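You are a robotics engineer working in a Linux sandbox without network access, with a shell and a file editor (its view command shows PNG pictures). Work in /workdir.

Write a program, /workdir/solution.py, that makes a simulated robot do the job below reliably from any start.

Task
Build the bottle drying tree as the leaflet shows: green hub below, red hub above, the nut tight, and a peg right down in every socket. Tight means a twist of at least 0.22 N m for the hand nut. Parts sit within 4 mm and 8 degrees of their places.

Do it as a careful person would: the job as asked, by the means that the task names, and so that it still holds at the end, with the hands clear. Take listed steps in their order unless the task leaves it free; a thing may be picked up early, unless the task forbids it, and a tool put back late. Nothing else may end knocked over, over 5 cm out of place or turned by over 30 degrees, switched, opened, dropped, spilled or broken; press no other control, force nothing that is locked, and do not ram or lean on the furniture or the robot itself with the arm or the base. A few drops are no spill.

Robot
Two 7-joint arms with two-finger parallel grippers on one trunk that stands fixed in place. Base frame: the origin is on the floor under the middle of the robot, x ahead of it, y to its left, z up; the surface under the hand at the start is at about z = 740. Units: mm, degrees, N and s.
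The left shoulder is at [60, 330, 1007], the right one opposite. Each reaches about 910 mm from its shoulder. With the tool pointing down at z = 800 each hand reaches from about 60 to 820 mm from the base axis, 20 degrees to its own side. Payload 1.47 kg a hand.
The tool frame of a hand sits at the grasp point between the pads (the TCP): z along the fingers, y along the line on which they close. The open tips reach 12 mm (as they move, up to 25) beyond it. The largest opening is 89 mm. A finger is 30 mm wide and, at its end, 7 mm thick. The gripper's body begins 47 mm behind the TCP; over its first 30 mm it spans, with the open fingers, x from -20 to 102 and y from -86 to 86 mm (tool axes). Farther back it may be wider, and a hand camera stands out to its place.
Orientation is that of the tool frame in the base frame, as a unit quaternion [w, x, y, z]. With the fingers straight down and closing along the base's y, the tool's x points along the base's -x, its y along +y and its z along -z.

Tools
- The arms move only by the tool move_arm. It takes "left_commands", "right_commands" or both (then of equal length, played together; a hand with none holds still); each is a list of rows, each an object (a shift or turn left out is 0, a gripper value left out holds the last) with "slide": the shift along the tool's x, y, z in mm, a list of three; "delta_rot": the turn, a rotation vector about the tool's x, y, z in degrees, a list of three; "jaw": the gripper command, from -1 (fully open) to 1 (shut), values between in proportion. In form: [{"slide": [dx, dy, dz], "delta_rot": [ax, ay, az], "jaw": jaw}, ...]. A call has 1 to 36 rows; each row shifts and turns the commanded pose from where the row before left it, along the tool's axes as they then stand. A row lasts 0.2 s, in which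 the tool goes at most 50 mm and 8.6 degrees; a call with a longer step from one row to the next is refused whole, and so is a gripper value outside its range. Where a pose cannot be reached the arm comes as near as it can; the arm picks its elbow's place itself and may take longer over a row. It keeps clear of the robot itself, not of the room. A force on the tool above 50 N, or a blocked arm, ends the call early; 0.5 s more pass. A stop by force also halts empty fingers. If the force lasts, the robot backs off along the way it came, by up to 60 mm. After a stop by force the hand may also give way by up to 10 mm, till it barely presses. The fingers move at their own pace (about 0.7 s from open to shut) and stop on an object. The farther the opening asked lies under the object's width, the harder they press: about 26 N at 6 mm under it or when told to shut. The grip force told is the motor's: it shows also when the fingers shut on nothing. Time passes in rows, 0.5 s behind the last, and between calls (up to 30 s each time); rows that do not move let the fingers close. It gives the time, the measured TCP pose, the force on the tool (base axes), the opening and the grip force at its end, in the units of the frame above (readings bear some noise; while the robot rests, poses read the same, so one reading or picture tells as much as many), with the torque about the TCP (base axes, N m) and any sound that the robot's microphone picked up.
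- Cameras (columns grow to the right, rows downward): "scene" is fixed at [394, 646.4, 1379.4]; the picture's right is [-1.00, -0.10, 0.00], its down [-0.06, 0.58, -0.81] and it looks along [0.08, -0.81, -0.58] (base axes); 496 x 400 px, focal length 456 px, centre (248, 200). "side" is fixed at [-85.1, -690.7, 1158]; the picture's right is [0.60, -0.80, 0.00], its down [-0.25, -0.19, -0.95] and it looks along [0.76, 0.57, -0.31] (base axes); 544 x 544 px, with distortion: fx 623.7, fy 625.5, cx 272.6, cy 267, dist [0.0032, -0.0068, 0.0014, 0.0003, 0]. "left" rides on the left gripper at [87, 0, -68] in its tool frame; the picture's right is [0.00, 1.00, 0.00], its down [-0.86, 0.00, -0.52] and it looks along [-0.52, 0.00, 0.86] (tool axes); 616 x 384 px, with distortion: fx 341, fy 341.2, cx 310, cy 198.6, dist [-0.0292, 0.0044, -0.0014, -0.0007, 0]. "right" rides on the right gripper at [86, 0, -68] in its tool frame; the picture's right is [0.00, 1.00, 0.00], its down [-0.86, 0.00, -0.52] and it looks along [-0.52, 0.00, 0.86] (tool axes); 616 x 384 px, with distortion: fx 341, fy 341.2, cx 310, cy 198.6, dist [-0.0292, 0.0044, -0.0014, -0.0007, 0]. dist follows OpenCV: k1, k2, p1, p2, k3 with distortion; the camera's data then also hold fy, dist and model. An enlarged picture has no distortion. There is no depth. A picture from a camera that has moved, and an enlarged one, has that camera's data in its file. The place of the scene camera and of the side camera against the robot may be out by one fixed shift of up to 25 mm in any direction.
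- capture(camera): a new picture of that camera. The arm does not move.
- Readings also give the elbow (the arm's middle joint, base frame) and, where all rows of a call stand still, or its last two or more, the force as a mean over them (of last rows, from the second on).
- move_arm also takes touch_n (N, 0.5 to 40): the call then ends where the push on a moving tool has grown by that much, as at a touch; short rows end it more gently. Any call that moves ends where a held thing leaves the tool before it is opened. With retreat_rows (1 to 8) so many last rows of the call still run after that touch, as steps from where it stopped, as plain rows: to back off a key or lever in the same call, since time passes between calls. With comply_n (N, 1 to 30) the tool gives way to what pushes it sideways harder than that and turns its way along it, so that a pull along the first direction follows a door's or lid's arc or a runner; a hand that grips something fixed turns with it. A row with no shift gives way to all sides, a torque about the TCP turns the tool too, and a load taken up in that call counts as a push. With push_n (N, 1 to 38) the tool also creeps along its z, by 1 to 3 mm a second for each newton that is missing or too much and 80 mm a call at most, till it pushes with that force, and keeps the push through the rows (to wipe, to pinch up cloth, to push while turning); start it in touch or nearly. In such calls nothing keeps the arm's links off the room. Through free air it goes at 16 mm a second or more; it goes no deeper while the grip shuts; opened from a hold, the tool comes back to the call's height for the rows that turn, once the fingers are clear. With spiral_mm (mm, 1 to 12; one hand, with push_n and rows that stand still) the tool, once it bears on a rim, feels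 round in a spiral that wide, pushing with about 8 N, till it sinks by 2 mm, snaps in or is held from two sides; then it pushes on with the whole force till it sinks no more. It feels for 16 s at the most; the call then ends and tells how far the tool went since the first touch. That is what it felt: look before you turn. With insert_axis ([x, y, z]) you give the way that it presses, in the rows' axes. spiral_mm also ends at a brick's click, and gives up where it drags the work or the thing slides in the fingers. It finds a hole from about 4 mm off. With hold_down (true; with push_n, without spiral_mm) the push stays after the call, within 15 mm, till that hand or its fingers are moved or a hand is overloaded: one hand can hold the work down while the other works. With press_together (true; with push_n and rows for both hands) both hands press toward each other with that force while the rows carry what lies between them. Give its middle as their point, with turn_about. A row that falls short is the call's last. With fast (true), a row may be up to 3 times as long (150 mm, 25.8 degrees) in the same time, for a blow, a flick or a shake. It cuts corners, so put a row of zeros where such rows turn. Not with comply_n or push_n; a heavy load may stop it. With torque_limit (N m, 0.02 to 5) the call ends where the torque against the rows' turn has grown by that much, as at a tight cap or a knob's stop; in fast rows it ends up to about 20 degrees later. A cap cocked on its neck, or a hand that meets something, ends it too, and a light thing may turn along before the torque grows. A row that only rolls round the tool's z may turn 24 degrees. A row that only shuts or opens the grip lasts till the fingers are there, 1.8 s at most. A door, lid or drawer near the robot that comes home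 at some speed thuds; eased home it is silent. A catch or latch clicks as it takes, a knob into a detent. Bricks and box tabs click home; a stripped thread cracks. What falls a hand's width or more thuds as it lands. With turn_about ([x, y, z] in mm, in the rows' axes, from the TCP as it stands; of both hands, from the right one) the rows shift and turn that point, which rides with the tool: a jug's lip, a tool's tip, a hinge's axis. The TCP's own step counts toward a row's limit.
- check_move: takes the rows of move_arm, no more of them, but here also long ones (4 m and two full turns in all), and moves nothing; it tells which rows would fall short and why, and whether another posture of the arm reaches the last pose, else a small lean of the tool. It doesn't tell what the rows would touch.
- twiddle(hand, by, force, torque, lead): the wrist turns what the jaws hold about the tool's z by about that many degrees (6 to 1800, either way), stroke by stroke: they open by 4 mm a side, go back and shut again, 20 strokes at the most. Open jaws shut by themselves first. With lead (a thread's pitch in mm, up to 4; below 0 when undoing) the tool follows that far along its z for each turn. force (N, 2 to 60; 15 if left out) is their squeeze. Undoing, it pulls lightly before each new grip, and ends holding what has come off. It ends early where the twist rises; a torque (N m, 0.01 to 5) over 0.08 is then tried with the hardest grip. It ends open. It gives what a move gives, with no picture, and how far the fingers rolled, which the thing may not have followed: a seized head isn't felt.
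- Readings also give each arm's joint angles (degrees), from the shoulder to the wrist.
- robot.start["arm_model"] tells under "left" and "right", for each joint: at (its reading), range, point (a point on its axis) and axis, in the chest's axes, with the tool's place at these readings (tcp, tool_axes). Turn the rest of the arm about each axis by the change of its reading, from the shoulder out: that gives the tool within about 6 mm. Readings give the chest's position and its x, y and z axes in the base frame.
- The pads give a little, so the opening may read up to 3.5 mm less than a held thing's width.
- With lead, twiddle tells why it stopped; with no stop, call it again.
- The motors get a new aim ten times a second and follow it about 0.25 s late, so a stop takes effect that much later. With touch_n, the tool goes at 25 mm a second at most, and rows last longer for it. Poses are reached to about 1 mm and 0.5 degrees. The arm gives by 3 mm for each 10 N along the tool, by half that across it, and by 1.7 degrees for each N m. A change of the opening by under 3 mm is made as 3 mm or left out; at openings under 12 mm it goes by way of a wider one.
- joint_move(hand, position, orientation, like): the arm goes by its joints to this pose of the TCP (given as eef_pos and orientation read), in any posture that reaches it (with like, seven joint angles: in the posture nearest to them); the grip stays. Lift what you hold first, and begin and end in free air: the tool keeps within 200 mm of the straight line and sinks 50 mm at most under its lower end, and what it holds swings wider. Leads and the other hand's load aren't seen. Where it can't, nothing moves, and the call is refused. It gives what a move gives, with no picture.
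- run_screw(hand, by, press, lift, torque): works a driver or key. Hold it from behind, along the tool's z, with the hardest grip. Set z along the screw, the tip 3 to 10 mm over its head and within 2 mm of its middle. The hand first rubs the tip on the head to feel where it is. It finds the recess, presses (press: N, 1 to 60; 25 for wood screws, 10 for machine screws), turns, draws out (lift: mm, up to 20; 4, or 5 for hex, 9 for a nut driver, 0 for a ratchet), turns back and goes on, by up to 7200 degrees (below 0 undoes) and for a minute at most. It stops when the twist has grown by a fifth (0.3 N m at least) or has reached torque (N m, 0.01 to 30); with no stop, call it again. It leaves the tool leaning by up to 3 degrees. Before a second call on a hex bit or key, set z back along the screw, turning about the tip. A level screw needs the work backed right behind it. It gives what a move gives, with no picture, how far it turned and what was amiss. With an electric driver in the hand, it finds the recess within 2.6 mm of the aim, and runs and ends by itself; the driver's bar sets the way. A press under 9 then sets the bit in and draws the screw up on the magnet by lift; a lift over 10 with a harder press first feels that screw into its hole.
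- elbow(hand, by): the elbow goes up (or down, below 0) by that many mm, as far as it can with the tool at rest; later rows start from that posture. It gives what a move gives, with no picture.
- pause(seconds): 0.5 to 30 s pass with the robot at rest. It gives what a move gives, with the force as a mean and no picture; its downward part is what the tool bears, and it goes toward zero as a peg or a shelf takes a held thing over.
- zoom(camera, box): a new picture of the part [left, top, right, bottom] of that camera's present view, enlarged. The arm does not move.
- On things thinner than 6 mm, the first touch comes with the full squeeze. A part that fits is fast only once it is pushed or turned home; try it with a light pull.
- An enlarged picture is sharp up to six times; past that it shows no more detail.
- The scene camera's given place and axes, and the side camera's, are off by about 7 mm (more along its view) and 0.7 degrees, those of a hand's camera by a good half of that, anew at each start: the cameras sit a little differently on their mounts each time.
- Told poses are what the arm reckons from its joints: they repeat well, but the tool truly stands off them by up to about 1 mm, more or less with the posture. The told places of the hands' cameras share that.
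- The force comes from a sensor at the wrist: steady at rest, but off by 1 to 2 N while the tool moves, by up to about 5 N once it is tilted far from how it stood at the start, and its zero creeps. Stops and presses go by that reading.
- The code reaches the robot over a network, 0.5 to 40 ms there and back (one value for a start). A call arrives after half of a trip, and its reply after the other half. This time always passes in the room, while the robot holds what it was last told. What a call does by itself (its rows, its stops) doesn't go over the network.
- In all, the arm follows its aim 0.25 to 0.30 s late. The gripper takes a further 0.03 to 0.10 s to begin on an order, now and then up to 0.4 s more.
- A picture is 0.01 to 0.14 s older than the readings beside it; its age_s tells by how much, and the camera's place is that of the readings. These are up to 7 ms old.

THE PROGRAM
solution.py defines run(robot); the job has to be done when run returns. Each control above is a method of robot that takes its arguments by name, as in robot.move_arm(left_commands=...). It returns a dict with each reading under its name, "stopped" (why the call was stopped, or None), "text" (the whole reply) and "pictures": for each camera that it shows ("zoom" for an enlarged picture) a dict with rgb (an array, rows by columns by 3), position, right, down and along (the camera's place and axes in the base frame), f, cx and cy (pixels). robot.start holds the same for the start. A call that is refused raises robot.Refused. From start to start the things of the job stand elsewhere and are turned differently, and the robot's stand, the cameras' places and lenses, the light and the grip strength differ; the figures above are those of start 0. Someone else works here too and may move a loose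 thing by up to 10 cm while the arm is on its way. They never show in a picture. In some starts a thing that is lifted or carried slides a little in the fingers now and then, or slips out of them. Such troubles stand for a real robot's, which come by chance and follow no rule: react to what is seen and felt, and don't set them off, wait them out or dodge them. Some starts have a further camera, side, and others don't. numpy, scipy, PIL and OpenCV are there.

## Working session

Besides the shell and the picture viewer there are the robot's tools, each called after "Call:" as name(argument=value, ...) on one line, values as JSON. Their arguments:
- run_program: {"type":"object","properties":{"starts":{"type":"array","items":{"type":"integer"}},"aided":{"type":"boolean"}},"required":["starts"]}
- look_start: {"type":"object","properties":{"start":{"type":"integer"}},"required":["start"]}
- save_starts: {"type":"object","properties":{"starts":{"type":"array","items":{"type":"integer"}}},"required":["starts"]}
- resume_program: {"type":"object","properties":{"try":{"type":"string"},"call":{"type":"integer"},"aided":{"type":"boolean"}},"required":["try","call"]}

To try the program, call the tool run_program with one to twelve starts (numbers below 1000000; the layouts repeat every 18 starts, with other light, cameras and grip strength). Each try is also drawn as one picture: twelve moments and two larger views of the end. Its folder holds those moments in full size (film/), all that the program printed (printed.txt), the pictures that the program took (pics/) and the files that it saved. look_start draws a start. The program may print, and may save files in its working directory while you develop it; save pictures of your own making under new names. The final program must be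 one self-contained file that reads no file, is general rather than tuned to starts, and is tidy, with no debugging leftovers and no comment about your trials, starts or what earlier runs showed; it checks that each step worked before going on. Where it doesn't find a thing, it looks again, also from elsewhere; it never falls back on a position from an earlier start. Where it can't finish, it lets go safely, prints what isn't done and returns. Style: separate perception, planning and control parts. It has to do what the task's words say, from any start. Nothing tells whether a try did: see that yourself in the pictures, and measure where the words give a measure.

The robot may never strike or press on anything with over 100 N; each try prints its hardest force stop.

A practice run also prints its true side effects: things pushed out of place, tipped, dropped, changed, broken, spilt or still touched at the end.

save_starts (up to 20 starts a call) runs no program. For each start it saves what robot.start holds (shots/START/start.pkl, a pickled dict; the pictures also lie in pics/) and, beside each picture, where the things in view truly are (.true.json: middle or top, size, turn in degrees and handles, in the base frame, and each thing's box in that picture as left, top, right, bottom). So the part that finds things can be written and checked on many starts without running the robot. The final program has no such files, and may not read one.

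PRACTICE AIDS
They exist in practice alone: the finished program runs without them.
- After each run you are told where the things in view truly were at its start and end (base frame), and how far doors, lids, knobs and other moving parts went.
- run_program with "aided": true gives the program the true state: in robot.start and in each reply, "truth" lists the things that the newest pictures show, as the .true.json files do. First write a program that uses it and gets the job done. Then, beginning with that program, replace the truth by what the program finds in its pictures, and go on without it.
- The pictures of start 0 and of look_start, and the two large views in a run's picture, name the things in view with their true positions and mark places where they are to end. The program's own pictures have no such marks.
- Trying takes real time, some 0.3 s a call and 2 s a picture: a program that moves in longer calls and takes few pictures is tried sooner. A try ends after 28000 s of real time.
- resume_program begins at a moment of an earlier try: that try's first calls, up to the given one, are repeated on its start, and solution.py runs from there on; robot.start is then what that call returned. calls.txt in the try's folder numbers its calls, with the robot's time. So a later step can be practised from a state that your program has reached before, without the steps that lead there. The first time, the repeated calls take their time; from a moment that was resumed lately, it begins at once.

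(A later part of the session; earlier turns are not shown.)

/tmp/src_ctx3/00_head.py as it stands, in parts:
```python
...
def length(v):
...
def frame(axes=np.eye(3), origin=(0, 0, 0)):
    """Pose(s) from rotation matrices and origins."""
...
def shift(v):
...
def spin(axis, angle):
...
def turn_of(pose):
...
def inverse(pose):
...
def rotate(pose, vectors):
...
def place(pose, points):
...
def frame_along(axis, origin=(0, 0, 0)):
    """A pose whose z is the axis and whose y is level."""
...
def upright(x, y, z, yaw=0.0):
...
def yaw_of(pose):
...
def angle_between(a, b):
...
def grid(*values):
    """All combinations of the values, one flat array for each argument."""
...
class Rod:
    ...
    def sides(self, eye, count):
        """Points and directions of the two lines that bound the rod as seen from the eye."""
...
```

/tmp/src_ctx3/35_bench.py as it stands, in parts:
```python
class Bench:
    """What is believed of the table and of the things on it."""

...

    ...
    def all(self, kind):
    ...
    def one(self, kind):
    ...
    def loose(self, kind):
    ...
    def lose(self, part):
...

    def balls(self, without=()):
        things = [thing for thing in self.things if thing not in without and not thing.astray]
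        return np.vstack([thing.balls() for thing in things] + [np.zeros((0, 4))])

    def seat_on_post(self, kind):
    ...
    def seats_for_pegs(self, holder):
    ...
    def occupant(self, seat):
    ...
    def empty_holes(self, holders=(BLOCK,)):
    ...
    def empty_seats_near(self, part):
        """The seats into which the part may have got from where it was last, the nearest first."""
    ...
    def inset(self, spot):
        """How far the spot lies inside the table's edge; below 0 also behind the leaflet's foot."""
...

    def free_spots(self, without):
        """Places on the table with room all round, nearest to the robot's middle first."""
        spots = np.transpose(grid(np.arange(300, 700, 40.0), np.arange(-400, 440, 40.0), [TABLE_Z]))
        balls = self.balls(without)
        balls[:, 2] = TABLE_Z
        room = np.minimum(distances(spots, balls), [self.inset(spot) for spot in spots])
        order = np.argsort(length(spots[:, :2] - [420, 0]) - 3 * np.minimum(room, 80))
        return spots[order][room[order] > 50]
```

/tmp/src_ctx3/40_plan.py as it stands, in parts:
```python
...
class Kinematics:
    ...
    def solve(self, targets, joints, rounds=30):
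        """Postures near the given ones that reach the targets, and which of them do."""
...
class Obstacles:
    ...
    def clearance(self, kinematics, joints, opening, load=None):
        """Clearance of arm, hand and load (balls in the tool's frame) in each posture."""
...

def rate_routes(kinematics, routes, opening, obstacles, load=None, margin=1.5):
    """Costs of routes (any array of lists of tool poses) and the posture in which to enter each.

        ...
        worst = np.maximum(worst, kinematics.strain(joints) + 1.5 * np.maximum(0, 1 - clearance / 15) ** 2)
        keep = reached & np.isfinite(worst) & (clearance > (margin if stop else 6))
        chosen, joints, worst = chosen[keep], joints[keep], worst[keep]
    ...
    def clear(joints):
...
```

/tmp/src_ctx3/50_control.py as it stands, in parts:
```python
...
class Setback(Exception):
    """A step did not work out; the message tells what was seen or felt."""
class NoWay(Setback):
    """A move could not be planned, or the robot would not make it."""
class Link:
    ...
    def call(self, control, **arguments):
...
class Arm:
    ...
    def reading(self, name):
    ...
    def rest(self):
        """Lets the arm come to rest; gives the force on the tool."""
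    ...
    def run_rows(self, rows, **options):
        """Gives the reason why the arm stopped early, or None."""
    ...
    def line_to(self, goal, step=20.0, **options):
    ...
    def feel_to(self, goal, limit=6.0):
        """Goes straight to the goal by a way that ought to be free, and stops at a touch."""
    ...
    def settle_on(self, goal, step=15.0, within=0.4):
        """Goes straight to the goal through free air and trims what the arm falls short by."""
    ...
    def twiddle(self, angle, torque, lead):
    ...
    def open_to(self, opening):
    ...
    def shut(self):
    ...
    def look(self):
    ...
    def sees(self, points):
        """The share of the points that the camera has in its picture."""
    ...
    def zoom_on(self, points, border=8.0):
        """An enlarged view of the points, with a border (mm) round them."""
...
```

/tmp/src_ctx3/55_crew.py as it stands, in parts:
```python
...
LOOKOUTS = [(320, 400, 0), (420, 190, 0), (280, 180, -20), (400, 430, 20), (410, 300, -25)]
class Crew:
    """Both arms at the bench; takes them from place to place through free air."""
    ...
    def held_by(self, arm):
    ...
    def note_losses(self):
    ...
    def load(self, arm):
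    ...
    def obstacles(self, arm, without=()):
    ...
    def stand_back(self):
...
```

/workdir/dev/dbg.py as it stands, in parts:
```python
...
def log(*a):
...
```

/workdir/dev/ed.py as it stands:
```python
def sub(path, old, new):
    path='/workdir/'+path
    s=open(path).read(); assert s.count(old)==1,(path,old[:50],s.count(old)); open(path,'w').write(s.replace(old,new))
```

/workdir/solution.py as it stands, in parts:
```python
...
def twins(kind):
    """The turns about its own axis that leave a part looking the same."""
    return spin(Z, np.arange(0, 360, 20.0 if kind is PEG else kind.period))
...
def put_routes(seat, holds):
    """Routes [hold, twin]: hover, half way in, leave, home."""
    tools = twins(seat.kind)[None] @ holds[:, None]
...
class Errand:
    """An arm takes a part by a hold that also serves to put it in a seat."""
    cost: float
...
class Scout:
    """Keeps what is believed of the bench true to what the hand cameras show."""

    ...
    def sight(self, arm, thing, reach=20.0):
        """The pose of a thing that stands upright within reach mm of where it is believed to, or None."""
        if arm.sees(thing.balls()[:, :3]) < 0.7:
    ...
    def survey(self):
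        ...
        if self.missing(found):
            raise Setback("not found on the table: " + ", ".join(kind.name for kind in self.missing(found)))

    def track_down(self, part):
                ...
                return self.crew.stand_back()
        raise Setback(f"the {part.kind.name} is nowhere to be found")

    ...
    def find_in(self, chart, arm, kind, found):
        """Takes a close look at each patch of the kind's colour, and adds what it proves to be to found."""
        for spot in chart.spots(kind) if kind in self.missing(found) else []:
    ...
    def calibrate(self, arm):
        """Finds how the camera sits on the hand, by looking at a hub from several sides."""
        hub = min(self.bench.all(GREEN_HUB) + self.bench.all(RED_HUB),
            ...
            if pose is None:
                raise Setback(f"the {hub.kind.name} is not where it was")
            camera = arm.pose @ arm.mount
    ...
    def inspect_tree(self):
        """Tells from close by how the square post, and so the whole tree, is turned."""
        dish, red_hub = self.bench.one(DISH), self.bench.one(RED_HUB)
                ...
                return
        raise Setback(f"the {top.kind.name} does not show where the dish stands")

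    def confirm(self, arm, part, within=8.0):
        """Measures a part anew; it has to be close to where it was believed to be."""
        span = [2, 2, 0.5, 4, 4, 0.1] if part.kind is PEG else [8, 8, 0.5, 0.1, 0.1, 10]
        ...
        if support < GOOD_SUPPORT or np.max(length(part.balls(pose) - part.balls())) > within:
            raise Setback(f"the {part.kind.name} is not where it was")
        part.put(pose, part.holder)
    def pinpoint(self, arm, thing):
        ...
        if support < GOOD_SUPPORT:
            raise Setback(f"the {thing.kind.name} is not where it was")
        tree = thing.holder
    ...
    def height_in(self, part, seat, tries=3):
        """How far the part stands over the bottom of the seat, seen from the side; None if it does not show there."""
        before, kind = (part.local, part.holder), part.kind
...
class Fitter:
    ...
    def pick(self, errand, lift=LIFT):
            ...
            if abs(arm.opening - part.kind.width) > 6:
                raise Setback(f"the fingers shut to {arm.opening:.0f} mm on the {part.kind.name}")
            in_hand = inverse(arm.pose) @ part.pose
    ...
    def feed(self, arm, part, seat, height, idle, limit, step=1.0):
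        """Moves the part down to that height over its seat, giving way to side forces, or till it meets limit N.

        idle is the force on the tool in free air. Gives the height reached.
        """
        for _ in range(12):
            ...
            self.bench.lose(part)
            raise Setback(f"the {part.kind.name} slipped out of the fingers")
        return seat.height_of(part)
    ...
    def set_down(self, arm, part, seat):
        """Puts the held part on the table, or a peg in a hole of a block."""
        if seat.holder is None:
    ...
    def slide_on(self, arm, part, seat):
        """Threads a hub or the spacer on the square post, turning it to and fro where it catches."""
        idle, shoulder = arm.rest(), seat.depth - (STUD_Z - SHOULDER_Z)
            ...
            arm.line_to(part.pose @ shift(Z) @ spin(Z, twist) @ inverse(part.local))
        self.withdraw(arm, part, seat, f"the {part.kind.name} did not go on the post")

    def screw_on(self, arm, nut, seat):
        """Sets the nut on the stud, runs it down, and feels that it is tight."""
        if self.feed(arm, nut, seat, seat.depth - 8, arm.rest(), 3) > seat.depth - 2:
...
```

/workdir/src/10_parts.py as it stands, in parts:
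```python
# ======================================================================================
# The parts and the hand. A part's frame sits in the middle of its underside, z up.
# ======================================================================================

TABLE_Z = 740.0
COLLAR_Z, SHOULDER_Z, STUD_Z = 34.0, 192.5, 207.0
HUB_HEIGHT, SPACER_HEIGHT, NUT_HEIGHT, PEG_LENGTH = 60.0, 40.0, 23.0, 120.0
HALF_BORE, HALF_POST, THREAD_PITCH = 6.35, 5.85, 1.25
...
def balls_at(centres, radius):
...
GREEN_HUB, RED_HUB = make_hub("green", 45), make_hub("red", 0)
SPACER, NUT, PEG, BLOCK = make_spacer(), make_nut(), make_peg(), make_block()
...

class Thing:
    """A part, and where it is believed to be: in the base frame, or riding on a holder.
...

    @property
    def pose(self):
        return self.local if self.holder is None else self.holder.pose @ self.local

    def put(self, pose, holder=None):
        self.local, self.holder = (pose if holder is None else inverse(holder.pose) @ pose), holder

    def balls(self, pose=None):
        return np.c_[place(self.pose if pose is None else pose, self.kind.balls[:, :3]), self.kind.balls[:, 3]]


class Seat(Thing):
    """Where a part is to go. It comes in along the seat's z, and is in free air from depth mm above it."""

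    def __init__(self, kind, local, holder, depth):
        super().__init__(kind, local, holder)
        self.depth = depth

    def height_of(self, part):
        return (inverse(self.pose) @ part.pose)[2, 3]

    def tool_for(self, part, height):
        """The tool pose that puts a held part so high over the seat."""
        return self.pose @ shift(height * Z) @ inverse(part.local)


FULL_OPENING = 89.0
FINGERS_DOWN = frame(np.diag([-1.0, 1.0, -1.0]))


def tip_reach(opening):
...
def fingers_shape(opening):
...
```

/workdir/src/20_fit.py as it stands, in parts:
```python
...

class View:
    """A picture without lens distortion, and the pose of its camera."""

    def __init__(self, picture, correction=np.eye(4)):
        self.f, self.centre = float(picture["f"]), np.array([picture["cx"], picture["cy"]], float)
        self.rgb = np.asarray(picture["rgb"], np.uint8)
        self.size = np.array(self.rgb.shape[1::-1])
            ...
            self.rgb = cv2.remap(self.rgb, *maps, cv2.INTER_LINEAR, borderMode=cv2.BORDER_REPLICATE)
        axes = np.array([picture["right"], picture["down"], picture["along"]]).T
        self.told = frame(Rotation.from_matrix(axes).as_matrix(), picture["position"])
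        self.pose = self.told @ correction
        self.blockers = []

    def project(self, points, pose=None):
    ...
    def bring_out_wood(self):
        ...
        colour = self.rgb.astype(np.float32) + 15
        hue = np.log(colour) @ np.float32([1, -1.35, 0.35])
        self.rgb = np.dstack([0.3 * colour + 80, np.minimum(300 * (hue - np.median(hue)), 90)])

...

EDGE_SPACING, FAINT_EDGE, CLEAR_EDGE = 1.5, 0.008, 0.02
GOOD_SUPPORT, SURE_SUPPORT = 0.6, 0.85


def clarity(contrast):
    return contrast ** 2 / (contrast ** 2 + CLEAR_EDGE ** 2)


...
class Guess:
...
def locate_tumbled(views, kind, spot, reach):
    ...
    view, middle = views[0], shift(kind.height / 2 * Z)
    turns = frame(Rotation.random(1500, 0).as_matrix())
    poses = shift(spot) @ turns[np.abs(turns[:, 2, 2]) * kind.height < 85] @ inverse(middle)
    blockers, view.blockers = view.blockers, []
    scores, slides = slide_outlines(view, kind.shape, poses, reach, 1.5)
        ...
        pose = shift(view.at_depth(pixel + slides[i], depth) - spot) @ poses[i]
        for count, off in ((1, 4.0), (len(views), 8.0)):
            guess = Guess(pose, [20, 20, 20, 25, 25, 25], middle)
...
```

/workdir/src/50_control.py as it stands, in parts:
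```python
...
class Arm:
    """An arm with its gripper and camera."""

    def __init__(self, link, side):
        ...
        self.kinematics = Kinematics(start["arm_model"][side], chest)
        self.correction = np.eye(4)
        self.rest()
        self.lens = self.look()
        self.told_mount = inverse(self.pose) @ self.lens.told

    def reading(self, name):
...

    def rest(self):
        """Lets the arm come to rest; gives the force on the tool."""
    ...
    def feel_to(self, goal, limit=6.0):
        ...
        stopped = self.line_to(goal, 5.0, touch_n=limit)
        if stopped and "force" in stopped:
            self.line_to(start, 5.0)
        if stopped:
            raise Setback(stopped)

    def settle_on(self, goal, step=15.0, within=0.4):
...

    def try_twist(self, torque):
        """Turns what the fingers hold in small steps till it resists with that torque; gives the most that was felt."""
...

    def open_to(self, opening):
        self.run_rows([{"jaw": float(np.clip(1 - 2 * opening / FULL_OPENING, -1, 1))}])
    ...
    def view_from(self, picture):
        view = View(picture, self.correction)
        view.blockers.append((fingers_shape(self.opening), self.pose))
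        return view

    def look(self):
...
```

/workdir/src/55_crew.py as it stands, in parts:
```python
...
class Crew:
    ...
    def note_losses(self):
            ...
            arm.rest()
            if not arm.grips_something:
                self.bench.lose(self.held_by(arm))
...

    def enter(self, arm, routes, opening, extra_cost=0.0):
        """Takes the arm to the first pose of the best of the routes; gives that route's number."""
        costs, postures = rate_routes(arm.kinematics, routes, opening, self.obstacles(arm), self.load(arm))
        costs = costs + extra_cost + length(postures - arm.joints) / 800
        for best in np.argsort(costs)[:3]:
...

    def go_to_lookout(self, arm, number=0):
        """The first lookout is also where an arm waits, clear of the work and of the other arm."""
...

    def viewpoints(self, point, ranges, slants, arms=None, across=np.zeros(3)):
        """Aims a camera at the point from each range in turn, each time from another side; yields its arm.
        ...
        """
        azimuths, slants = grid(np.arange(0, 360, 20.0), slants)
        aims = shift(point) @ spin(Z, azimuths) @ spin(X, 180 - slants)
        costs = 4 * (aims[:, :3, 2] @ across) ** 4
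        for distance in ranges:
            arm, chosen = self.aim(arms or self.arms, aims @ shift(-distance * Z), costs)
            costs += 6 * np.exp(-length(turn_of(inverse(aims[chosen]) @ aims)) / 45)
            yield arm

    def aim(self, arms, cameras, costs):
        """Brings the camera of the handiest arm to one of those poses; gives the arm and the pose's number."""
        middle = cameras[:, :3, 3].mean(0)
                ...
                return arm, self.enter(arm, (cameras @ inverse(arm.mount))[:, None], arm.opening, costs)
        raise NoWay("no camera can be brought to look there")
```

```bash
cd /workdir/dev && python - <<'EOF'
from ed import sub
import re
P='src/10_parts.py'
sub(P,'''    def put(self, pose, holder=None):''','''    @property
    def middle(self):
        return place(self.pose, self.kind.height / 2 * Z)

    @property
    def tumbled(self):
        """Whether it lies loose in any other way than upright on the table."""
        return self.holder is None and (self.local[2, 2] < 0.998 or self.local[2, 3] > TABLE_Z + 4)

    def put(self, pose, holder=None):''')
s=open('/workdir/'+P).read()
a,b=s.index('class Seat(Thing):'),s.index('FULL_OPENING = 89.0')
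s=s[:a]+'''class Seat(Thing):
    """Where a part is to go. It comes in along the seat's z, and is in free air from depth mm above it.

    lie is the pose of the seated part in the seat's frame.
    """

    def __init__(self, kind, local, holder=None, depth=0.0, lie=np.eye(4)):
        super().__init__(kind, local, holder)
        self.depth, self.lie = depth, lie

    def height_of(self, part):
        return (inverse(self.pose) @ part.pose @ inverse(self.lie))[2, 3]

    def tool_for(self, part, height):
        """The tool pose that puts a held part so high over the seat."""
        return self.pose @ shift(height * Z) @ self.lie @ inverse(part.local)


'''+s[b:]
open('/workdir/'+P,'w').write(s)

P='src/20_fit.py'
sub(P,'''class View:
    """A picture without lens distortion, and the pose of its camera."""

    def __init__(self, picture, correction=np.eye(4)):
''','''class View:
    """A picture without lens distortion, the pose of its camera, and the (shape, pose) of what blocks its sight."""

    def __init__(self, picture, pose, blockers=()):
        self.pose, self.blockers = pose, list(blockers)
''')
sub(P,'''        axes = np.array([picture["right"], picture["down"], picture["along"]]).T
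        self.told = frame(Rotation.from_matrix(axes).as_matrix(), picture["position"])
        self.pose = self.told @ correction
        self.blockers = []
''','')
sub(P,"(len(views), 8.0)","(len(views), 12.0)")
sub(P,'''        hue = np.log(colour) @ np.float32([1, -1.35, 0.35])
''','''        hue = np.log(colour) @ np.float32([1, -1.35, 0.35])
''')
sub(P,'''EDGE_SPACING, FAINT_EDGE, CLEAR_EDGE = 1.5, 0.008, 0.02
GOOD_SUPPORT, SURE_SUPPORT = 0.6, 0.85


''','')
sub(P,'''=====


class View:''','''=====

EDGE_SPACING, FAINT_EDGE, CLEAR_EDGE = 1.5, 0.008, 0.02
GOOD_SUPPORT, SURE_SUPPORT = 0.6, 0.85


class View:''')
sub(P,'''    turns = frame(Rotation.random(1500, 0).as_matrix())
    poses = shift(spot) @ turns[np.abs(turns[:, 2, 2]) * kind.height < 85] @ inverse(middle)
''','''    poses = frame(Rotation.from_quat(np.random.default_rng(0).normal(size=(1500, 4))).as_matrix(), spot)
    poses = poses[np.abs(poses[:, 2, 2]) <= (0.7 if kind is PEG else 1)] @ inverse(middle)
''')

P='src/35_bench.py'
sub(P,"class Bench:","""# ======================================================================================
# What is believed of the workplace
# ======================================================================================


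class Bench:""")
sub(P,'''    def balls(self, without=()):
        things = [thing for thing in self.things if thing not in without and not thing.astray]
        return np.vstack([thing.balls() for thing in things] + [np.zeros((0, 4))])
''','''    def regain(self, part, pose):
        """Notes where a part that was astray has been found."""
        kind, middle = part.kind, shift(part.kind.height / 2 * Z)
        if kind is SPACER and pose[2, 2] < 0:
            pose = pose @ end_for_end(kind)
        if kind is PEG:
            ends = place(pose, [[0, 0, 0], [0, 0, PEG_LENGTH]])
            if ends[:, 2].max() < TABLE_Z + 9:
                ends[:, 2] = TABLE_Z + kind.width / 2
            pose = frame_along(ends[1] - ends[0], ends.mean(0)) @ inverse(middle)
        part.put(pose)
        part.astray = False
        if not part.tumbled:
            part.put(upright(*pose[:2, 3], TABLE_Z, yaw_of(pose)))

    def placed(self, without=()):
        return [thing for thing in self.things if thing not in without and not thing.astray]

    def balls(self, without=()):
        return np.vstack([thing.balls() for thing in self.placed(without)] + [np.zeros((0, 4))])
''')
sub(P,'''    def free_spots(self, without):
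        """Places on the table with room all round, nearest to the robot's middle first."""
        spots = np.transpose(grid(np.arange(300, 700, 40.0), np.arange(-400, 440, 40.0), [TABLE_Z]))
        balls = self.balls(without)
''','''    def seats_on_table(self, part, tips=(0,)):
        """Seats with room all round, the handiest first, in which the part is tipped by 0 or +-90 degrees."""
        spots = np.transpose(grid(np.arange(300, 700, 40.0), np.arange(-400, 440, 40.0), [TABLE_Z]))
        kind, balls = part.kind, self.balls([part])
''')
sub(P,'''        return spots[order][room[order] > 50]
''','''        lies = [shift((kind.width if tip else kind.height) / 2 * Z) @ spin(Y, tip) @ shift(-kind.height / 2 * Z)
                for tip in tips]
        return [Seat(kind, shift(spot), lie=lie) for spot in spots[order][room[order] > 50][:12] for lie in lies]
''')
sub('src/10_parts.py','''class Thing:''','''def end_for_end(kind):
    return shift(kind.height * Z) @ spin(Y, 180)


class Thing:''')

P='src/40_plan.py'
sub(P,'''def rate_routes(kinematics, routes, opening, obstacles, load=None, margin=1.5):''','''def rate_routes(kinematics, routes, opening, obstacles, load=None, margin=1.2):''')
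sub(P,"(clearance > (margin if stop else 6))","(clearance > (margin if stop else 5 * margin))")

P='src/50_control.py'
sub(P,'''        self.lens = self.look()
        self.told_mount = inverse(self.pose) @ self.lens.told
''','''        picture = link.call("capture", camera=side)["pictures"][side]
        axes = Rotation.from_matrix(np.transpose([picture[axis] for axis in ("right", "down", "along")])).as_matrix()
        self.mount = inverse(self.pose) @ frame(axes, picture["position"])
        self.lens = View(picture, self.mount)
''')
sub(P,"        self.correction = np.eye(4)\n","")
sub(P,'"""An arm with its gripper and camera."""','"""An arm with its gripper and camera; mount is the camera\'s pose in the tool\'s frame."""')
s=open('/workdir/'+P).read()
a,b=s.index('    @property\n    def grips_something'),s.index('    def rest(self)')
s=s[:a]+'''    def holds(self, part):
        """Whether the fingers press on something as wide as the part that rides on this arm."""
        return abs(self.opening - width_in(part.kind, inverse(part.local))) < 7 and self.reading("finger_force") > 5

'''+s[b:]
a,b=s.index('    def try_twist'),s.index('    def open_to')
s=s[:a]+'''    def twist_felt(self):
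        """The torque against a turn about the tool's z, as a mean of several readings."""
        moments = []
        for _ in range(4):
            self.rest()
            moments.append(self.reading("moment"))
        return -np.mean(moments, 0) @ self.pose[:3, 2]

    def try_twist(self, torque):
        """Grips what is between the fingers and turns it bit by bit; tells whether it resists with that torque."""
        idle = self.twist_felt()
        self.shut()
        for _ in range(30):
            self.run_rows([{"delta_rot": [0, 0, 0.7]}])
            if self.twist_felt() - idle >= torque:
                return True
        return False

'''+s[b:]
open('/workdir/'+P,'w').write(s)
sub(P,'''        view = View(picture, self.correction)
        view.blockers.append((fingers_shape(self.opening), self.pose))
        return view
''','''        return View(picture, self.pose @ self.mount, [(fingers_shape(self.opening), self.pose)])
''')
sub(P,'''        if stopped and "force" in stopped:
            self.line_to(start, 5.0)
        if stopped:
            raise Setback(stopped)
''','''        if stopped and length(self.pose[:3, 3] - goal[:3, 3]) > 2.5:
            if "force" in stopped:
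                self.line_to(start, 5.0)
            raise Setback(stopped)
''')

P='src/55_crew.py'
sub(P,"if not arm.grips_something:","if not arm.holds(self.held_by(arm)):")
sub(P,'''    def enter(self, arm, routes, opening, extra_cost=0.0):
        """Takes the arm to the first pose of the best of the routes; gives that route's number."""
        costs, postures = rate_routes(arm.kinematics, routes, opening, self.obstacles(arm), self.load(arm))
''','''    def rate(self, arm, routes, opening):
        """Less room is asked for here than in planning ahead, so that a slightly different grip spoils no plan."""
        return rate_routes(arm.kinematics, routes, opening, self.obstacles(arm), self.load(arm), margin=0.0)

    def enter(self, arm, routes, opening, extra_cost=0.0):
        """Takes the arm to the first pose of the best of the routes; gives that route's number."""
        costs, postures = self.rate(arm, routes, opening)
''')
sub(P,'''    def viewpoints(''','''    def lookouts(self):
        """Takes the cameras to ever more places high over the table; yields the arm each time."""
        self.stand_back()
        for number, arm in itertools.product(range(len(LOOKOUTS)), self.arms):
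            with suppress(NoWay):
                self.go_to_lookout(arm, number)
            yield arm

    def viewpoints(''')
sub(P,"costs = 4 * (aims[:, :3, 2] @ across) ** 4","costs = 4 * (aims[:, :3, 2] @ across) ** 2")
EOF
cat > ../src/45_errands.py <<'EOF'
# ======================================================================================
# Planning: grips, and which arm takes which part where
# ======================================================================================


def grips(height, azimuths, tilts, pads=((0, 10),)):
    """Holds, which are tool poses in a part's frame: a point (x, z) of the pads lies on the part's axis at height.

    A positive tilt raises the camera's side of the hand.
    """
    azimuths, tilts = grid(azimuths, tilts)
    aims = shift(height * Z) @ spin(Z, azimuths) @ FINGERS_DOWN @ spin(Y, tilts)
    return np.vstack([aims @ shift([-x, 0, -z]) for x, z in pads])


def either_way(most):
    return np.arange(-most, most + 1, 15.0)


# For fitting, the post has to pass the gripper's body, the nut has to turn about the tool's z,
# and a peg must not hide its own tip from the camera.
QUARTER, ALL_ROUND = np.arange(0, 90, 22.5), np.arange(0, 360, 20.0)
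FITTING_GRIPS = {GREEN_HUB: grips(58, QUARTER, [-42, -48]), SPACER: grips(31, QUARTER, [-36, -44]),
                 RED_HUB: grips(57, QUARTER, [0, -15, -30, -45]), NUT: grips(14, [0], [0], [(0, 14)]),
                 PEG: grips(98, [0], [-45, -30, -15, 0, 15, 30, 65])}
# Only the end or a corner of the pads gets round a peg that lies flat.
FALLEN_PEG_GRIPS = np.vstack([FITTING_GRIPS[PEG], grips(85, [0], [-90, 90], [(0, 21.3)]),
                              grips(100, [0], [-60, -45, -30], [(12.5, 22.3)]),
                              grips(85, [0], [55, 70], [(-12.5, 22.1)])])
SHIFTING_GRIPS = {GREEN_HUB: grips(56, QUARTER, either_way(75), [(0, 10), (0, 18)]),
                  RED_HUB: grips(56, QUARTER, either_way(75), [(0, 10), (0, 18)]),
                  SPACER: grips(29, QUARTER, either_way(60), [(0, 10), (9, 18), (-9, 18)]),
                  NUT: grips(13, [0, 30], either_way(150), [(0, 15), (4, 21), (-4, 21), (10, 19), (-10, 19)]),
                  PEG: np.vstack([FALLEN_PEG_GRIPS, grips(98, [0], [-90, -75, -60, 75, 90])])}
# A nut that lies upside down, or a spacer wedged in the dish, is first laid on its side on the table.
LAYING_GRIPS = {NUT: SHIFTING_GRIPS[NUT],
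                SPACER: shift(SPACER_HEIGHT / 2 * Z) @ spin(Y, -90) @ grips(8, [90, 270], either_way(45), [(0, 18)])}
LOOK_DISTANCE, LEAVE_DISTANCE, LIFT, HOVER = 80.0, 60.0, 60.0, 18.0


def twins(kind):
    """The turns about its own axis that leave a part looking the same."""
    return spin(Z, ALL_ROUND if kind is PEG else np.arange(0, 360, kind.period))


def likenesses(part):
    """The twins, and for a fallen part whose ends are alike also those turned end for end."""
    reversible = part.tumbled and part.kind in (PEG, SPACER)
    return np.vstack([twins(part.kind)] + reversible * [end_for_end(part.kind) @ twins(part.kind)])


def backed_off(tools, distance):
    return tools @ shift(-distance * Z)


def width_in(kind, hold):
    return kind.height if abs(hold[2, 1]) > 0.7 else kind.width


def opening_for(kind, hold):
    return width_in(kind, hold) + (12 if kind is NUT else 18)


def awkwardness(holds):
    """Grows as a hold leans, and as the part's axis passes wide of the pads' middle."""
    return (angle_between(holds[:, :3, 2], -Z) / 100) ** 2 + (length(place(holds, 10 * Z)[:, :2]) / 12) ** 2


def way_out(part):
    return Z if part.holder is None else part.pose[:3, 2]


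def pick_routes(part, holds):
    """Routes [hold, likeness]: look, come near, lift, grip."""
    tools = part.pose @ likenesses(part)[None] @ holds[:, None]
    lifted = shift(LIFT * way_out(part)) @ tools
    return np.stack([backed_off(tools, LOOK_DISTANCE), backed_off(tools, 30), lifted, tools], 2)


def put_routes(seat, holds):
    """Routes [hold, twin]: hover, half way in, leave, home."""
    tools = twins(seat.kind)[None] @ seat.lie @ holds[:, None]
    heights = (seat.depth + HOVER, seat.depth / 2, 0) if seat.holder else (HOVER, HOVER / 2, 4)
    above, half_way, home = (seat.pose @ shift(height * Z) @ tools for height in heights)
    return np.stack([above, half_way, backed_off(home, LEAVE_DISTANCE), home], 2)


# The shut finger tips on a peg's end: flat, or with the edge that leads.
PRESSING_HOLDS = np.vstack([grips(PEG_LENGTH, ALL_ROUND, [tilt], [(-14.5 * np.sign(tilt), tip_reach(0))])
                            for tilt in (0, -25, 25, -50, 50)])


def press_routes(seat, gap):
    """Routes [hold]: stand off, come to within gap of the seated peg's end, press."""
    return np.stack([seat.pose @ shift(height * Z) @ PRESSING_HOLDS for height in (gap + 20, gap)], 1)


@dataclass
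class Errand:
    """An arm takes a part by a hold that also serves to put it in a seat."""
    cost: float
    arm: object = None
    part: Thing = None
    hold: np.ndarray = None
    seat: Seat = None


def plan_errands(arms, obstacles_for, parts, seats, holds, failed):
    """The cheapest errand for each seat (rows) and part (columns).

    obstacles_for(arm, without) gives obstacles. Holds cost more each time that they were used in a failed errand.
    """
    table = [[Errand(np.inf) for _ in parts] for _ in seats]
    opening = opening_for(parts[0].kind, holds[0])
    for arm in arms:
        dislike = awkwardness(holds) + sum((holds == e.hold).all((1, 2)) for e in failed if e.arm is arm)
        picks = [rate_routes(arm.kinematics, pick_routes(part, holds), opening, obstacles_for(arm, []))[0].min(1)
                 for part in parts]
        usable = np.flatnonzero(np.isfinite(picks).any(0))
        for row, seat in zip(table, seats if len(usable) else []):
            puts = rate_routes(arm.kinematics, put_routes(seat, holds[usable]), opening,
                               obstacles_for(arm, parts if len(parts) == 1 else []))[0].min(1)
            for i, part in enumerate(parts):
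                costs = (picks[i] + dislike)[usable] + puts + length(part.middle - arm.kinematics.shoulder) / 1000
                if costs.min() < row[i].cost:
                    row[i] = Errand(costs.min(), arm, part, holds[usable[costs.argmin()]], seat)
    return table


def share_out(table):
    """Errands for as many seats as can be served, each with a part of its own, at the least cost in all."""
    rows, columns = linear_sum_assignment([[min(errand.cost, 100.0) for errand in row] for row in table])
    return [table[i][j] for i, j in zip(rows, columns) if table[i][j].arm]


EOF
cat > ../src/60_scout.py <<'EOF'
# ======================================================================================
# Perception with the arms: looking the table over, and measuring things from close by
# ======================================================================================

KIT = {DISH: 1, BLOCK: 2, GREEN_HUB: 1, RED_HUB: 1, SPACER: 1, NUT: 1}


class Scout:
    """Keeps what is believed of the bench true to what the hand cameras show."""

    def __init__(self, crew):
        self.crew, self.bench, self.calibrated = crew, crew.bench, set()

    def with_blockers(self, view, without=()):
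        view.blockers += [(thing.kind.shape, thing.pose) for thing in self.bench.placed(without)]
        return view

    def close_up(self, arm, thing, border, spot=None):
        """An enlarged view of a thing, or of the room that it may take up round a spot."""
        balls = thing.balls() if spot is None else balls_at(spot, thing.kind.patch[1])
        view = self.with_blockers(arm.zoom_on(balls[:, :3], border + balls[:, 3].max()), [thing])
        if thing.kind is PEG and thing.holder is None:
            view.bring_out_wood()
        return view

    def sight(self, arm, thing, reach=20.0):
        """The pose of a thing that stands upright within reach mm of where it is believed to, or None."""
        if arm.sees(thing.balls()[:, :3]) < 0.7:
            return None
        kind, (height, lean) = thing.kind, (1, 0.2) if arm in self.calibrated else (20, 3)
        guess = Guess(thing.pose, [reach, reach, height, lean, lean, 0.1 if kind is DISH else kind.period / 2])
        pose, support = locate([self.close_up(arm, thing, reach)], kind.shape, guess, 1.0 if kind.width < 50 else 2.0)
        return pose if support > GOOD_SUPPORT else None

    def survey(self):
        """Finds all that stands on the table, from ever more lookouts, and then all that has fallen."""
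        charts, found = [], [thing for thing in self.bench.things if thing.astray or thing.tumbled]
        for part in found:
            self.bench.lose(part)
        for arm in self.crew.lookouts():
            charts.append(Chart(arm.look()))
            for kind in KIT:
                self.find_in(charts[-1], arm, kind, found)
            if len(charts) >= 4 and not self.bench.one(LEAFLET):
                self.map_surroundings(charts)
            if self.bench.one(LEAFLET) and not self.missing(found):
                break
        for part in [thing for kind in FITTING_GRIPS for thing in self.bench.all(kind)]:
            if part.astray or part.kind in self.missing(found):
                self.track_down(part)
                found.append(part)
        self.crew.stand_back()
        if self.missing(found):
            raise Setback("not found on the table: " + ", ".join(kind.name for kind in self.missing(found)))

    def missing(self, found):
        return [kind for kind, count in KIT.items()
                if sum(thing in found or thing.holder is not None for thing in self.bench.all(kind)) < count]

    def map_surroundings(self, charts):
        self.bench.outline, pose = table_outline(charts), find_leaflet(charts)
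        if pose is not None:
            self.bench.things.append(Thing(LEAFLET, pose))

    def find_in(self, chart, arm, kind, found):
        """Takes a close look at each patch of the kind's colour, and adds what it proves to be to found."""
        for spot in chart.spots(kind) if kind in self.missing(found) else []:
            taken = any(length(spot - t.pose[:3, 3]) < t.kind.width / 2 + 10 for t in found if not t.astray)
            if taken or kind not in self.missing(found):
                continue
            known = [thing for thing in self.bench.all(kind) if thing not in found]
            thing = min(known, key=lambda t: length(t.pose[:3, 3] - spot), default=None) or Thing(kind, shift(spot))
            before = thing.pose
            thing.put(upright(*spot, yaw_of(before)))
            pose = self.sight(arm, thing, 20 + kind.width / 8)
            thing.put(before if pose is None else upright(*pose[:2, 3], TABLE_Z, yaw_of(pose)))
            if pose is not None:
                found.append(thing)
                if not known:
                    self.bench.things += [thing] + [Thing(k, local, thing) for k, local in COMES_WITH.get(kind, [])]

    def track_down(self, part):
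        """Looks for a part in the seats near where it was last, then round there, then all over the table."""
        self.bench.lose(part)
        self.crew.stand_back()
        for seat in self.bench.empty_seats_near(part):
            caught = [] if part.kind in (PEG, NUT) else [seat.depth - (STUD_Z - SHOULDER_Z)]
            if any(self.height_in(part, seat, 1, height) is not None for height in [0.0] + caught):
                return
        below = np.r_[part.middle[:2], TABLE_Z]
        for arm in itertools.chain(self.crew.viewpoints(below, 3 * [420], [5, 25]), self.crew.lookouts()):
            for spot, axis in self.glimpses(arm, part)[:2]:
                stops = self.crew.viewpoints(spot, 3 * [280], [10, 25, 40], across=axis * (part.kind is PEG))
                views = [self.close_up(each, part, 25.0, spot) for each in stops]
                pose, support = locate_tumbled(views, part.kind, spot, 20.0) if len(views) > 1 else (None, 0.0)
                if support > GOOD_SUPPORT:
                    return self.bench.regain(part, pose)
        raise Setback(f"the {part.kind.name} is nowhere to be found")

    def glimpses(self, arm, part):
        """The middles and axes of all that looks like the part from where the arm is, the likeliest first."""
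        found = []
        for spot in Chart(self.with_blockers(arm.look())).blobs(part.kind):
            if self.bench.inset(spot) > -15:
                view = self.close_up(arm, part, 35.0, spot)
                pose, support = locate_tumbled([view], part.kind, spot, 30.0)
                pixel = view.project(place(pose, part.kind.height / 2 * Z))[0]
                found += [(support, view.on_level(pixel, spot[2]), pose[:3, 2])] * bool(support > GOOD_SUPPORT)
        return [glimpse[1:] for glimpse in sorted(found, key=lambda glimpse: -glimpse[0])]

    def calibrate(self, arm):
        """Finds how the camera sits on the hand, by looking at a hub from several sides."""
        hub = min(self.bench.all(GREEN_HUB) + self.bench.all(RED_HUB),
                  key=lambda thing: length(thing.pose[:3, 3] - arm.kinematics.shoulder))
        sightings = []
        for _ in self.crew.viewpoints(place(hub.pose, 35 * Z), [260] + 5 * [170], [5, 30, 50], arms=[arm]):
            pose = self.sight(arm, hub)
            if pose is None:
                raise Setback(f"the {hub.kind.name} is not where it was")
            camera = arm.pose @ arm.mount
            sightings.append((camera, inverse(camera) @ pose))
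        correction, disagreement = solve_mount(sightings) if len(sightings) > 3 else (None, np.inf)
        if disagreement > 2.0:
            raise Setback(f"too few views of the {hub.kind.name} agree")
        arm.mount = arm.mount @ correction
        self.calibrated.add(arm)

    def inspect_tree(self):
        """Tells from close by how the square post, and so the whole tree, is turned."""
        dish, red_hub = self.bench.one(DISH), self.bench.one(RED_HUB)
        top = red_hub if red_hub.holder is dish else self.bench.one(POST)
        for arm in self.crew.viewpoints(place(dish.pose, SHOULDER_Z * Z), 3 * [200], [30, 45]):
            pose = self.sight(arm, top)
            if pose is not None:
                pose = pose @ inverse(top.local)
                dish.put(upright(*pose[:2, 3], TABLE_Z, yaw_of(pose)))
                return
        raise Setback(f"the {top.kind.name} does not show where the dish stands")

    def confirm(self, arm, part, within=8.0):
        """Measures a part anew; it has to be close to where it was believed to be."""
        if part.tumbled:
            guess = Guess(part.pose, [1.5, 3, 3, 2, 1, 1], shift(part.kind.height / 2 * Z))
        else:
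            guess = Guess(part.pose, [2, 2, 0.5, 4, 4, 0.1] if part.kind is PEG else [8, 8, 0.5, 0.1, 0.1, 30])
        pose, support = locate([self.close_up(arm, part, 10.0)], part.kind.shape, guess)
        if support < GOOD_SUPPORT or np.max(length(part.balls(pose) - part.balls())) > within:
            raise Setback(f"the {part.kind.name} is not where it was")
        part.put(pose, part.holder)

    def take_bearings(self, arm, part, landmark=None):
        """Looks from two sides at how the held part lies in the fingers, and at a landmark beyond it."""
        held, beyond = [], []
        for tool in self.crew.leeway(arm):
            arm.feel_to(tool)
            arm.rest()
            held.append(self.close_up(arm, part, 14.0))
            held[-1].pose, held[-1].blockers = arm.mount, [(fingers_shape(arm.opening), np.eye(4))]
            if landmark and arm.sees(landmark.balls()[:, :3]) > 0.2:
                beyond.append(self.close_up(arm, landmark, 8.0))
        in_hand, support = locate_held(held, part.kind, part.local)
        if support < GOOD_SUPPORT or not arm.holds(part):
            raise Setback(f"the {part.kind.name} is not in the fingers as it was gripped")
        part.local = in_hand
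        if beyond:
            self.pinpoint(beyond, landmark)

    def pinpoint(self, views, thing):
        """Measures a thing, and moves what it rides on to match."""
        pose, support = locate(views, thing.kind.shape, Guess(thing.pose, [6, 6, 1, 0.1, 0.1, 6]))
        if support < GOOD_SUPPORT:
            raise Setback(f"the {thing.kind.name} is not where it was")
        tree, moved = thing.holder, shift((pose - thing.pose)[:3, 3])
        if tree:
            tree.put(pose @ inverse(thing.local) if thing.kind is POST else moved @ tree.pose)
        thing.put(pose, tree)

    def height_in(self, part, seat, tries=3, expected=0.0):
        """How far the part stands over the bottom of the seat, seen from the side; None if it does not show there."""
        before, kind, there = (part.local, part.holder), part.kind, shift(expected * Z)
        span = [1.5, 1.5, 25, 3, 3, 0.1] if kind is PEG else [2.5, 2.5, 15, 2, 2, kind.period / 2]
        aim = place(seat.pose @ there, 0.8 * kind.height * Z)
        for arm in self.crew.viewpoints(aim, tries * [200], [25, 45, 65], across=seat.pose[:3, 2]):
            part.local, part.holder = seat.local @ there, seat.holder
            pose, support = locate([self.close_up(arm, part, 25.0)], kind.shape, Guess(part.pose, span))
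            if support > GOOD_SUPPORT:
                part.put(pose, seat.holder)
                part.astray = False
                return seat.height_of(part)
            part.local, part.holder = before
        return None


EOF
cat > ../src/70_hands.py <<'EOF'
# ======================================================================================
# Control: taking parts and fitting them
# ======================================================================================

# The nut has to hold 0.22 N m; the wrist's readings need a margin on top of that.
TIGHTENING_TORQUE, PROOF_TORQUE = 0.38, 0.3
MM_PER_NEWTON = 0.2


class Fitter:
    """The handling steps. One that fails takes the hand clear, and raises a Setback."""

    def __init__(self, crew, scout):
        self.crew, self.scout, self.bench = crew, scout, crew.bench

    def pick(self, errand, lift=LIFT):
        arm, part, opening = errand.arm, errand.part, opening_for(errand.part.kind, errand.hold)
        arm.open_to(opening)
        likeness = self.crew.enter(arm, pick_routes(part, errand.hold[None])[0], opening)
        part.local, outside = part.local @ likenesses(part)[likeness], arm.pose
        try:
            for short in (30, 0):
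                self.scout.confirm(arm, part)
                arm.feel_to(backed_off(part.pose @ errand.hold, short))
                arm.rest()
            self.scout.confirm(arm, part, 3.0)
            arm.shut()
            lifted = shift(lift * way_out(part)) @ arm.pose
            part.put(part.pose, arm)
            if not arm.holds(part):
                raise Setback(f"the fingers shut to {arm.opening:.0f} mm on the {part.kind.name}")
            arm.feel_to(lifted, 15)
        except Setback:
            if part.holder is not None:
                self.bench.lose(part)
            arm.open_to(opening)
            arm.line_to(outside, 10)
            raise

    def let_go(self, arm, part):
        arm.open_to(opening_for(part.kind, inverse(part.local)))
        part.put(part.pose)
        arm.line_to(backed_off(arm.pose, LEAVE_DISTANCE), 10)
        arm.rest()

    @contextmanager
    def delivering(self, arm, part, seat, landmark=None):
        """Starts the held part into its seat, and lets go of it after the work within.

        If anything fails, the hand comes clear of the seat: with the part if that comes easily, else without it.
        """
        offset = (inverse(seat.pose) @ part.pose)[:3, 3]
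        started = length(offset[:2]) < 5 and offset[2] < seat.depth - 3
        if not started:
            hold = inverse(part.local)
            twin = self.crew.enter(arm, put_routes(seat, hold[None])[0], opening_for(part.kind, hold))
            seat.local = seat.local @ twins(part.kind)[twin]
        try:
            if landmark and not started:
                self.scout.take_bearings(arm, part, landmark)
                self.feel_in(arm, part, seat)
            yield
        except Setback:
            arm.rest()
            rise = max(0.0, seat.depth + HOVER - seat.height_of(part)) * seat.pose[:3, 2]
            if not arm.holds(part) or arm.line_to(shift(rise) @ arm.pose, 5, touch_n=10):
                self.let_go(arm, part)
                self.bench.lose(part)
            raise
        self.let_go(arm, part)
        part.local, part.holder = seat.local @ seat.lie, seat.holder

    def feel_in(self, arm, part, seat):
        """Finds the way into the seat; where the part meets the rim, it is tried ever farther to the side."""
        arm.feel_to(seat.tool_for(part, seat.depth + HOVER / 2))
        for count in range(14):
            aside = rotate(seat.pose @ spin(Z, 137.5 * count), 1.3 * math.sqrt(count) * X)
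            arm.settle_on(shift(aside) @ seat.tool_for(part, seat.depth + 4))
            if self.feed(arm, part, seat, seat.depth - 6, arm.rest(), 3) < seat.depth - 4:
                return
        raise Setback(f"the {part.kind.name} did not find its way in")

    def feed(self, arm, part, seat, height, idle, limit, step=1.0):
        """Moves the part down to that height over its seat, giving way to side forces, or till it meets limit N.

        idle is the force on the tool when nothing pushes. Gives the height reached.
        """
        for _ in range(12):
            force, now = rotate(inverse(seat.pose), arm.rest() - idle), seat.height_of(part)
            down = min(now - height, 8 * step)
            if down < 0 or force[2] > limit - 1.5 or not arm.holds(part):
                break
            way = np.r_[MM_PER_NEWTON * force[:2] * (length(force[:2]) > 1.5), -down]
            stopped = arm.line_to(shift(rotate(seat.pose, way)) @ arm.pose, step, touch_n=limit - force[2])
            if seat.height_of(part) > now - 1.0 if stopped else down < 8 * step:
                break
        arm.rest()
        if not arm.holds(part):
            raise Setback(f"the {part.kind.name} slipped out of the fingers")
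        return seat.height_of(part)

    def lower(self, arm, part, seat, idle):
        """Takes the part down, briskly at first, till it rests on something."""
        self.feed(arm, part, seat, 6, idle, 9, 5.0)
        self.feed(arm, part, seat, -10, idle, 4)

    def set_down(self, arm, part, seat):
        """Puts the held part on the table, or a peg in a hole of a block."""
        with self.delivering(arm, part, seat, seat.holder):
            if seat.holder is None:
                with suppress(Setback):
                    self.scout.take_bearings(arm, part)
                arm.feel_to(seat.tool_for(part, HOVER))
            self.lower(arm, part, seat, arm.rest())

    def slide_on(self, arm, part, seat):
        """Threads a hub or the spacer on the square post, turning it to and fro where it catches."""
        with self.delivering(arm, part, seat, self.bench.one(POST)):
            idle, shoulder = arm.rest(), seat.depth - (STUD_Z - SHOULDER_Z)
            for twist in (3, -6, 9, -12, 15, -18, 9):
                if self.feed(arm, part, seat, shoulder - 12, idle, 5) < shoulder - 8:
                    return self.lower(arm, part, seat, idle)
                arm.line_to(part.pose @ shift(Z) @ spin(Z, twist) @ inverse(part.local))
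            raise Setback(f"the {part.kind.name} did not go on the post")

    def screw_on(self, arm, nut, seat):
        """Sets the nut on the stud, runs it down, and feels that it is tight."""
        with self.delivering(arm, nut, seat, self.bench.one(RED_HUB)):
            self.feed(arm, nut, seat, seat.depth - 8, arm.rest(), 3)
            for _ in range(5):
                if arm.twiddle(1800, TIGHTENING_TORQUE, THREAD_PITCH):
                    break
            tight = arm.try_twist(PROOF_TORQUE)
        if not tight:
            raise Setback(f"the nut still turns at less than {PROOF_TORQUE} N m")

    def plug_in(self, arm, peg, seat):
        with self.delivering(arm, peg, seat, seat.holder):
            self.feed(arm, peg, seat, -7, arm.rest(), 22, 1.5)

    def press_home(self, peg, seat):
        """Pushes on the peg's end with the shut finger tips; gives the height over its seat at which it stopped."""
        routes, dislike = press_routes(seat, max(seat.height_of(peg), 0.0) + 8), 10 * awkwardness(PRESSING_HOLDS)
        self.crew.stand_back()
        arm = min(self.crew.arms, key=lambda arm: np.min(self.crew.rate(arm, routes, 0)[0] + dislike))
        arm.shut()
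        chosen = self.crew.enter(arm, routes, 0, dislike)
        hold, start = PRESSING_HOLDS[chosen], routes[chosen, 0]
        arm.settle_on(start)
        arm.line_to(seat.pose @ hold, 3.0, touch_n=4)
        arm.line_to(seat.pose @ shift(-14 * Z) @ hold, 1.0, touch_n=32)
        arm.rest()
        height = (inverse(seat.pose) @ arm.pose @ inverse(hold))[2, 3]
        arm.line_to(start, 10)
        return height


EOF
cat > ../src/80_task.py <<'EOF'
# ======================================================================================
# The job
# ======================================================================================

ATTEMPTS = 8
SEEN_HOME, FELT_HOME = 2.0, 3.0


class Job:
    """The leaflet's steps, in their order."""

    def __init__(self, robot):
        self.bench = Bench()
        self.crew = Crew(robot, self.bench)
        self.scout = Scout(self.crew)
        self.fitter = Fitter(self.crew, self.scout)
        self.done, self.tried, self.setbacks = [], [], 0

    def steps(self):
        steps = [(f"the {kind.name} on the post", self.stack, kind) for kind in (GREEN_HUB, SPACER, RED_HUB)]
        steps += [("the nut tight", self.stack, NUT)]
        steps += [(f"peg {n} in the {hub.name}", self.add_peg, hub) for hub in (GREEN_HUB, RED_HUB) for n in "1234"]
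        return steps

    def errands(self, parts, seats, holds):
        return share_out(plan_errands(self.crew.arms, self.crew.obstacles, parts, seats, holds, self.tried))

    def pick(self, errand, lift=LIFT):
        self.tried.append(errand)
        self.fitter.pick(errand, lift)
        return errand.arm, errand.part, errand.seat

    def take_stock(self):
        """Looks at everything anew."""
        self.crew.note_losses()
        if len(self.scout.calibrated) < 2:
            self.scout.survey()
        for arm in self.crew.arms:
            if arm not in self.scout.calibrated:
                self.scout.calibrate(arm)
        self.scout.survey()
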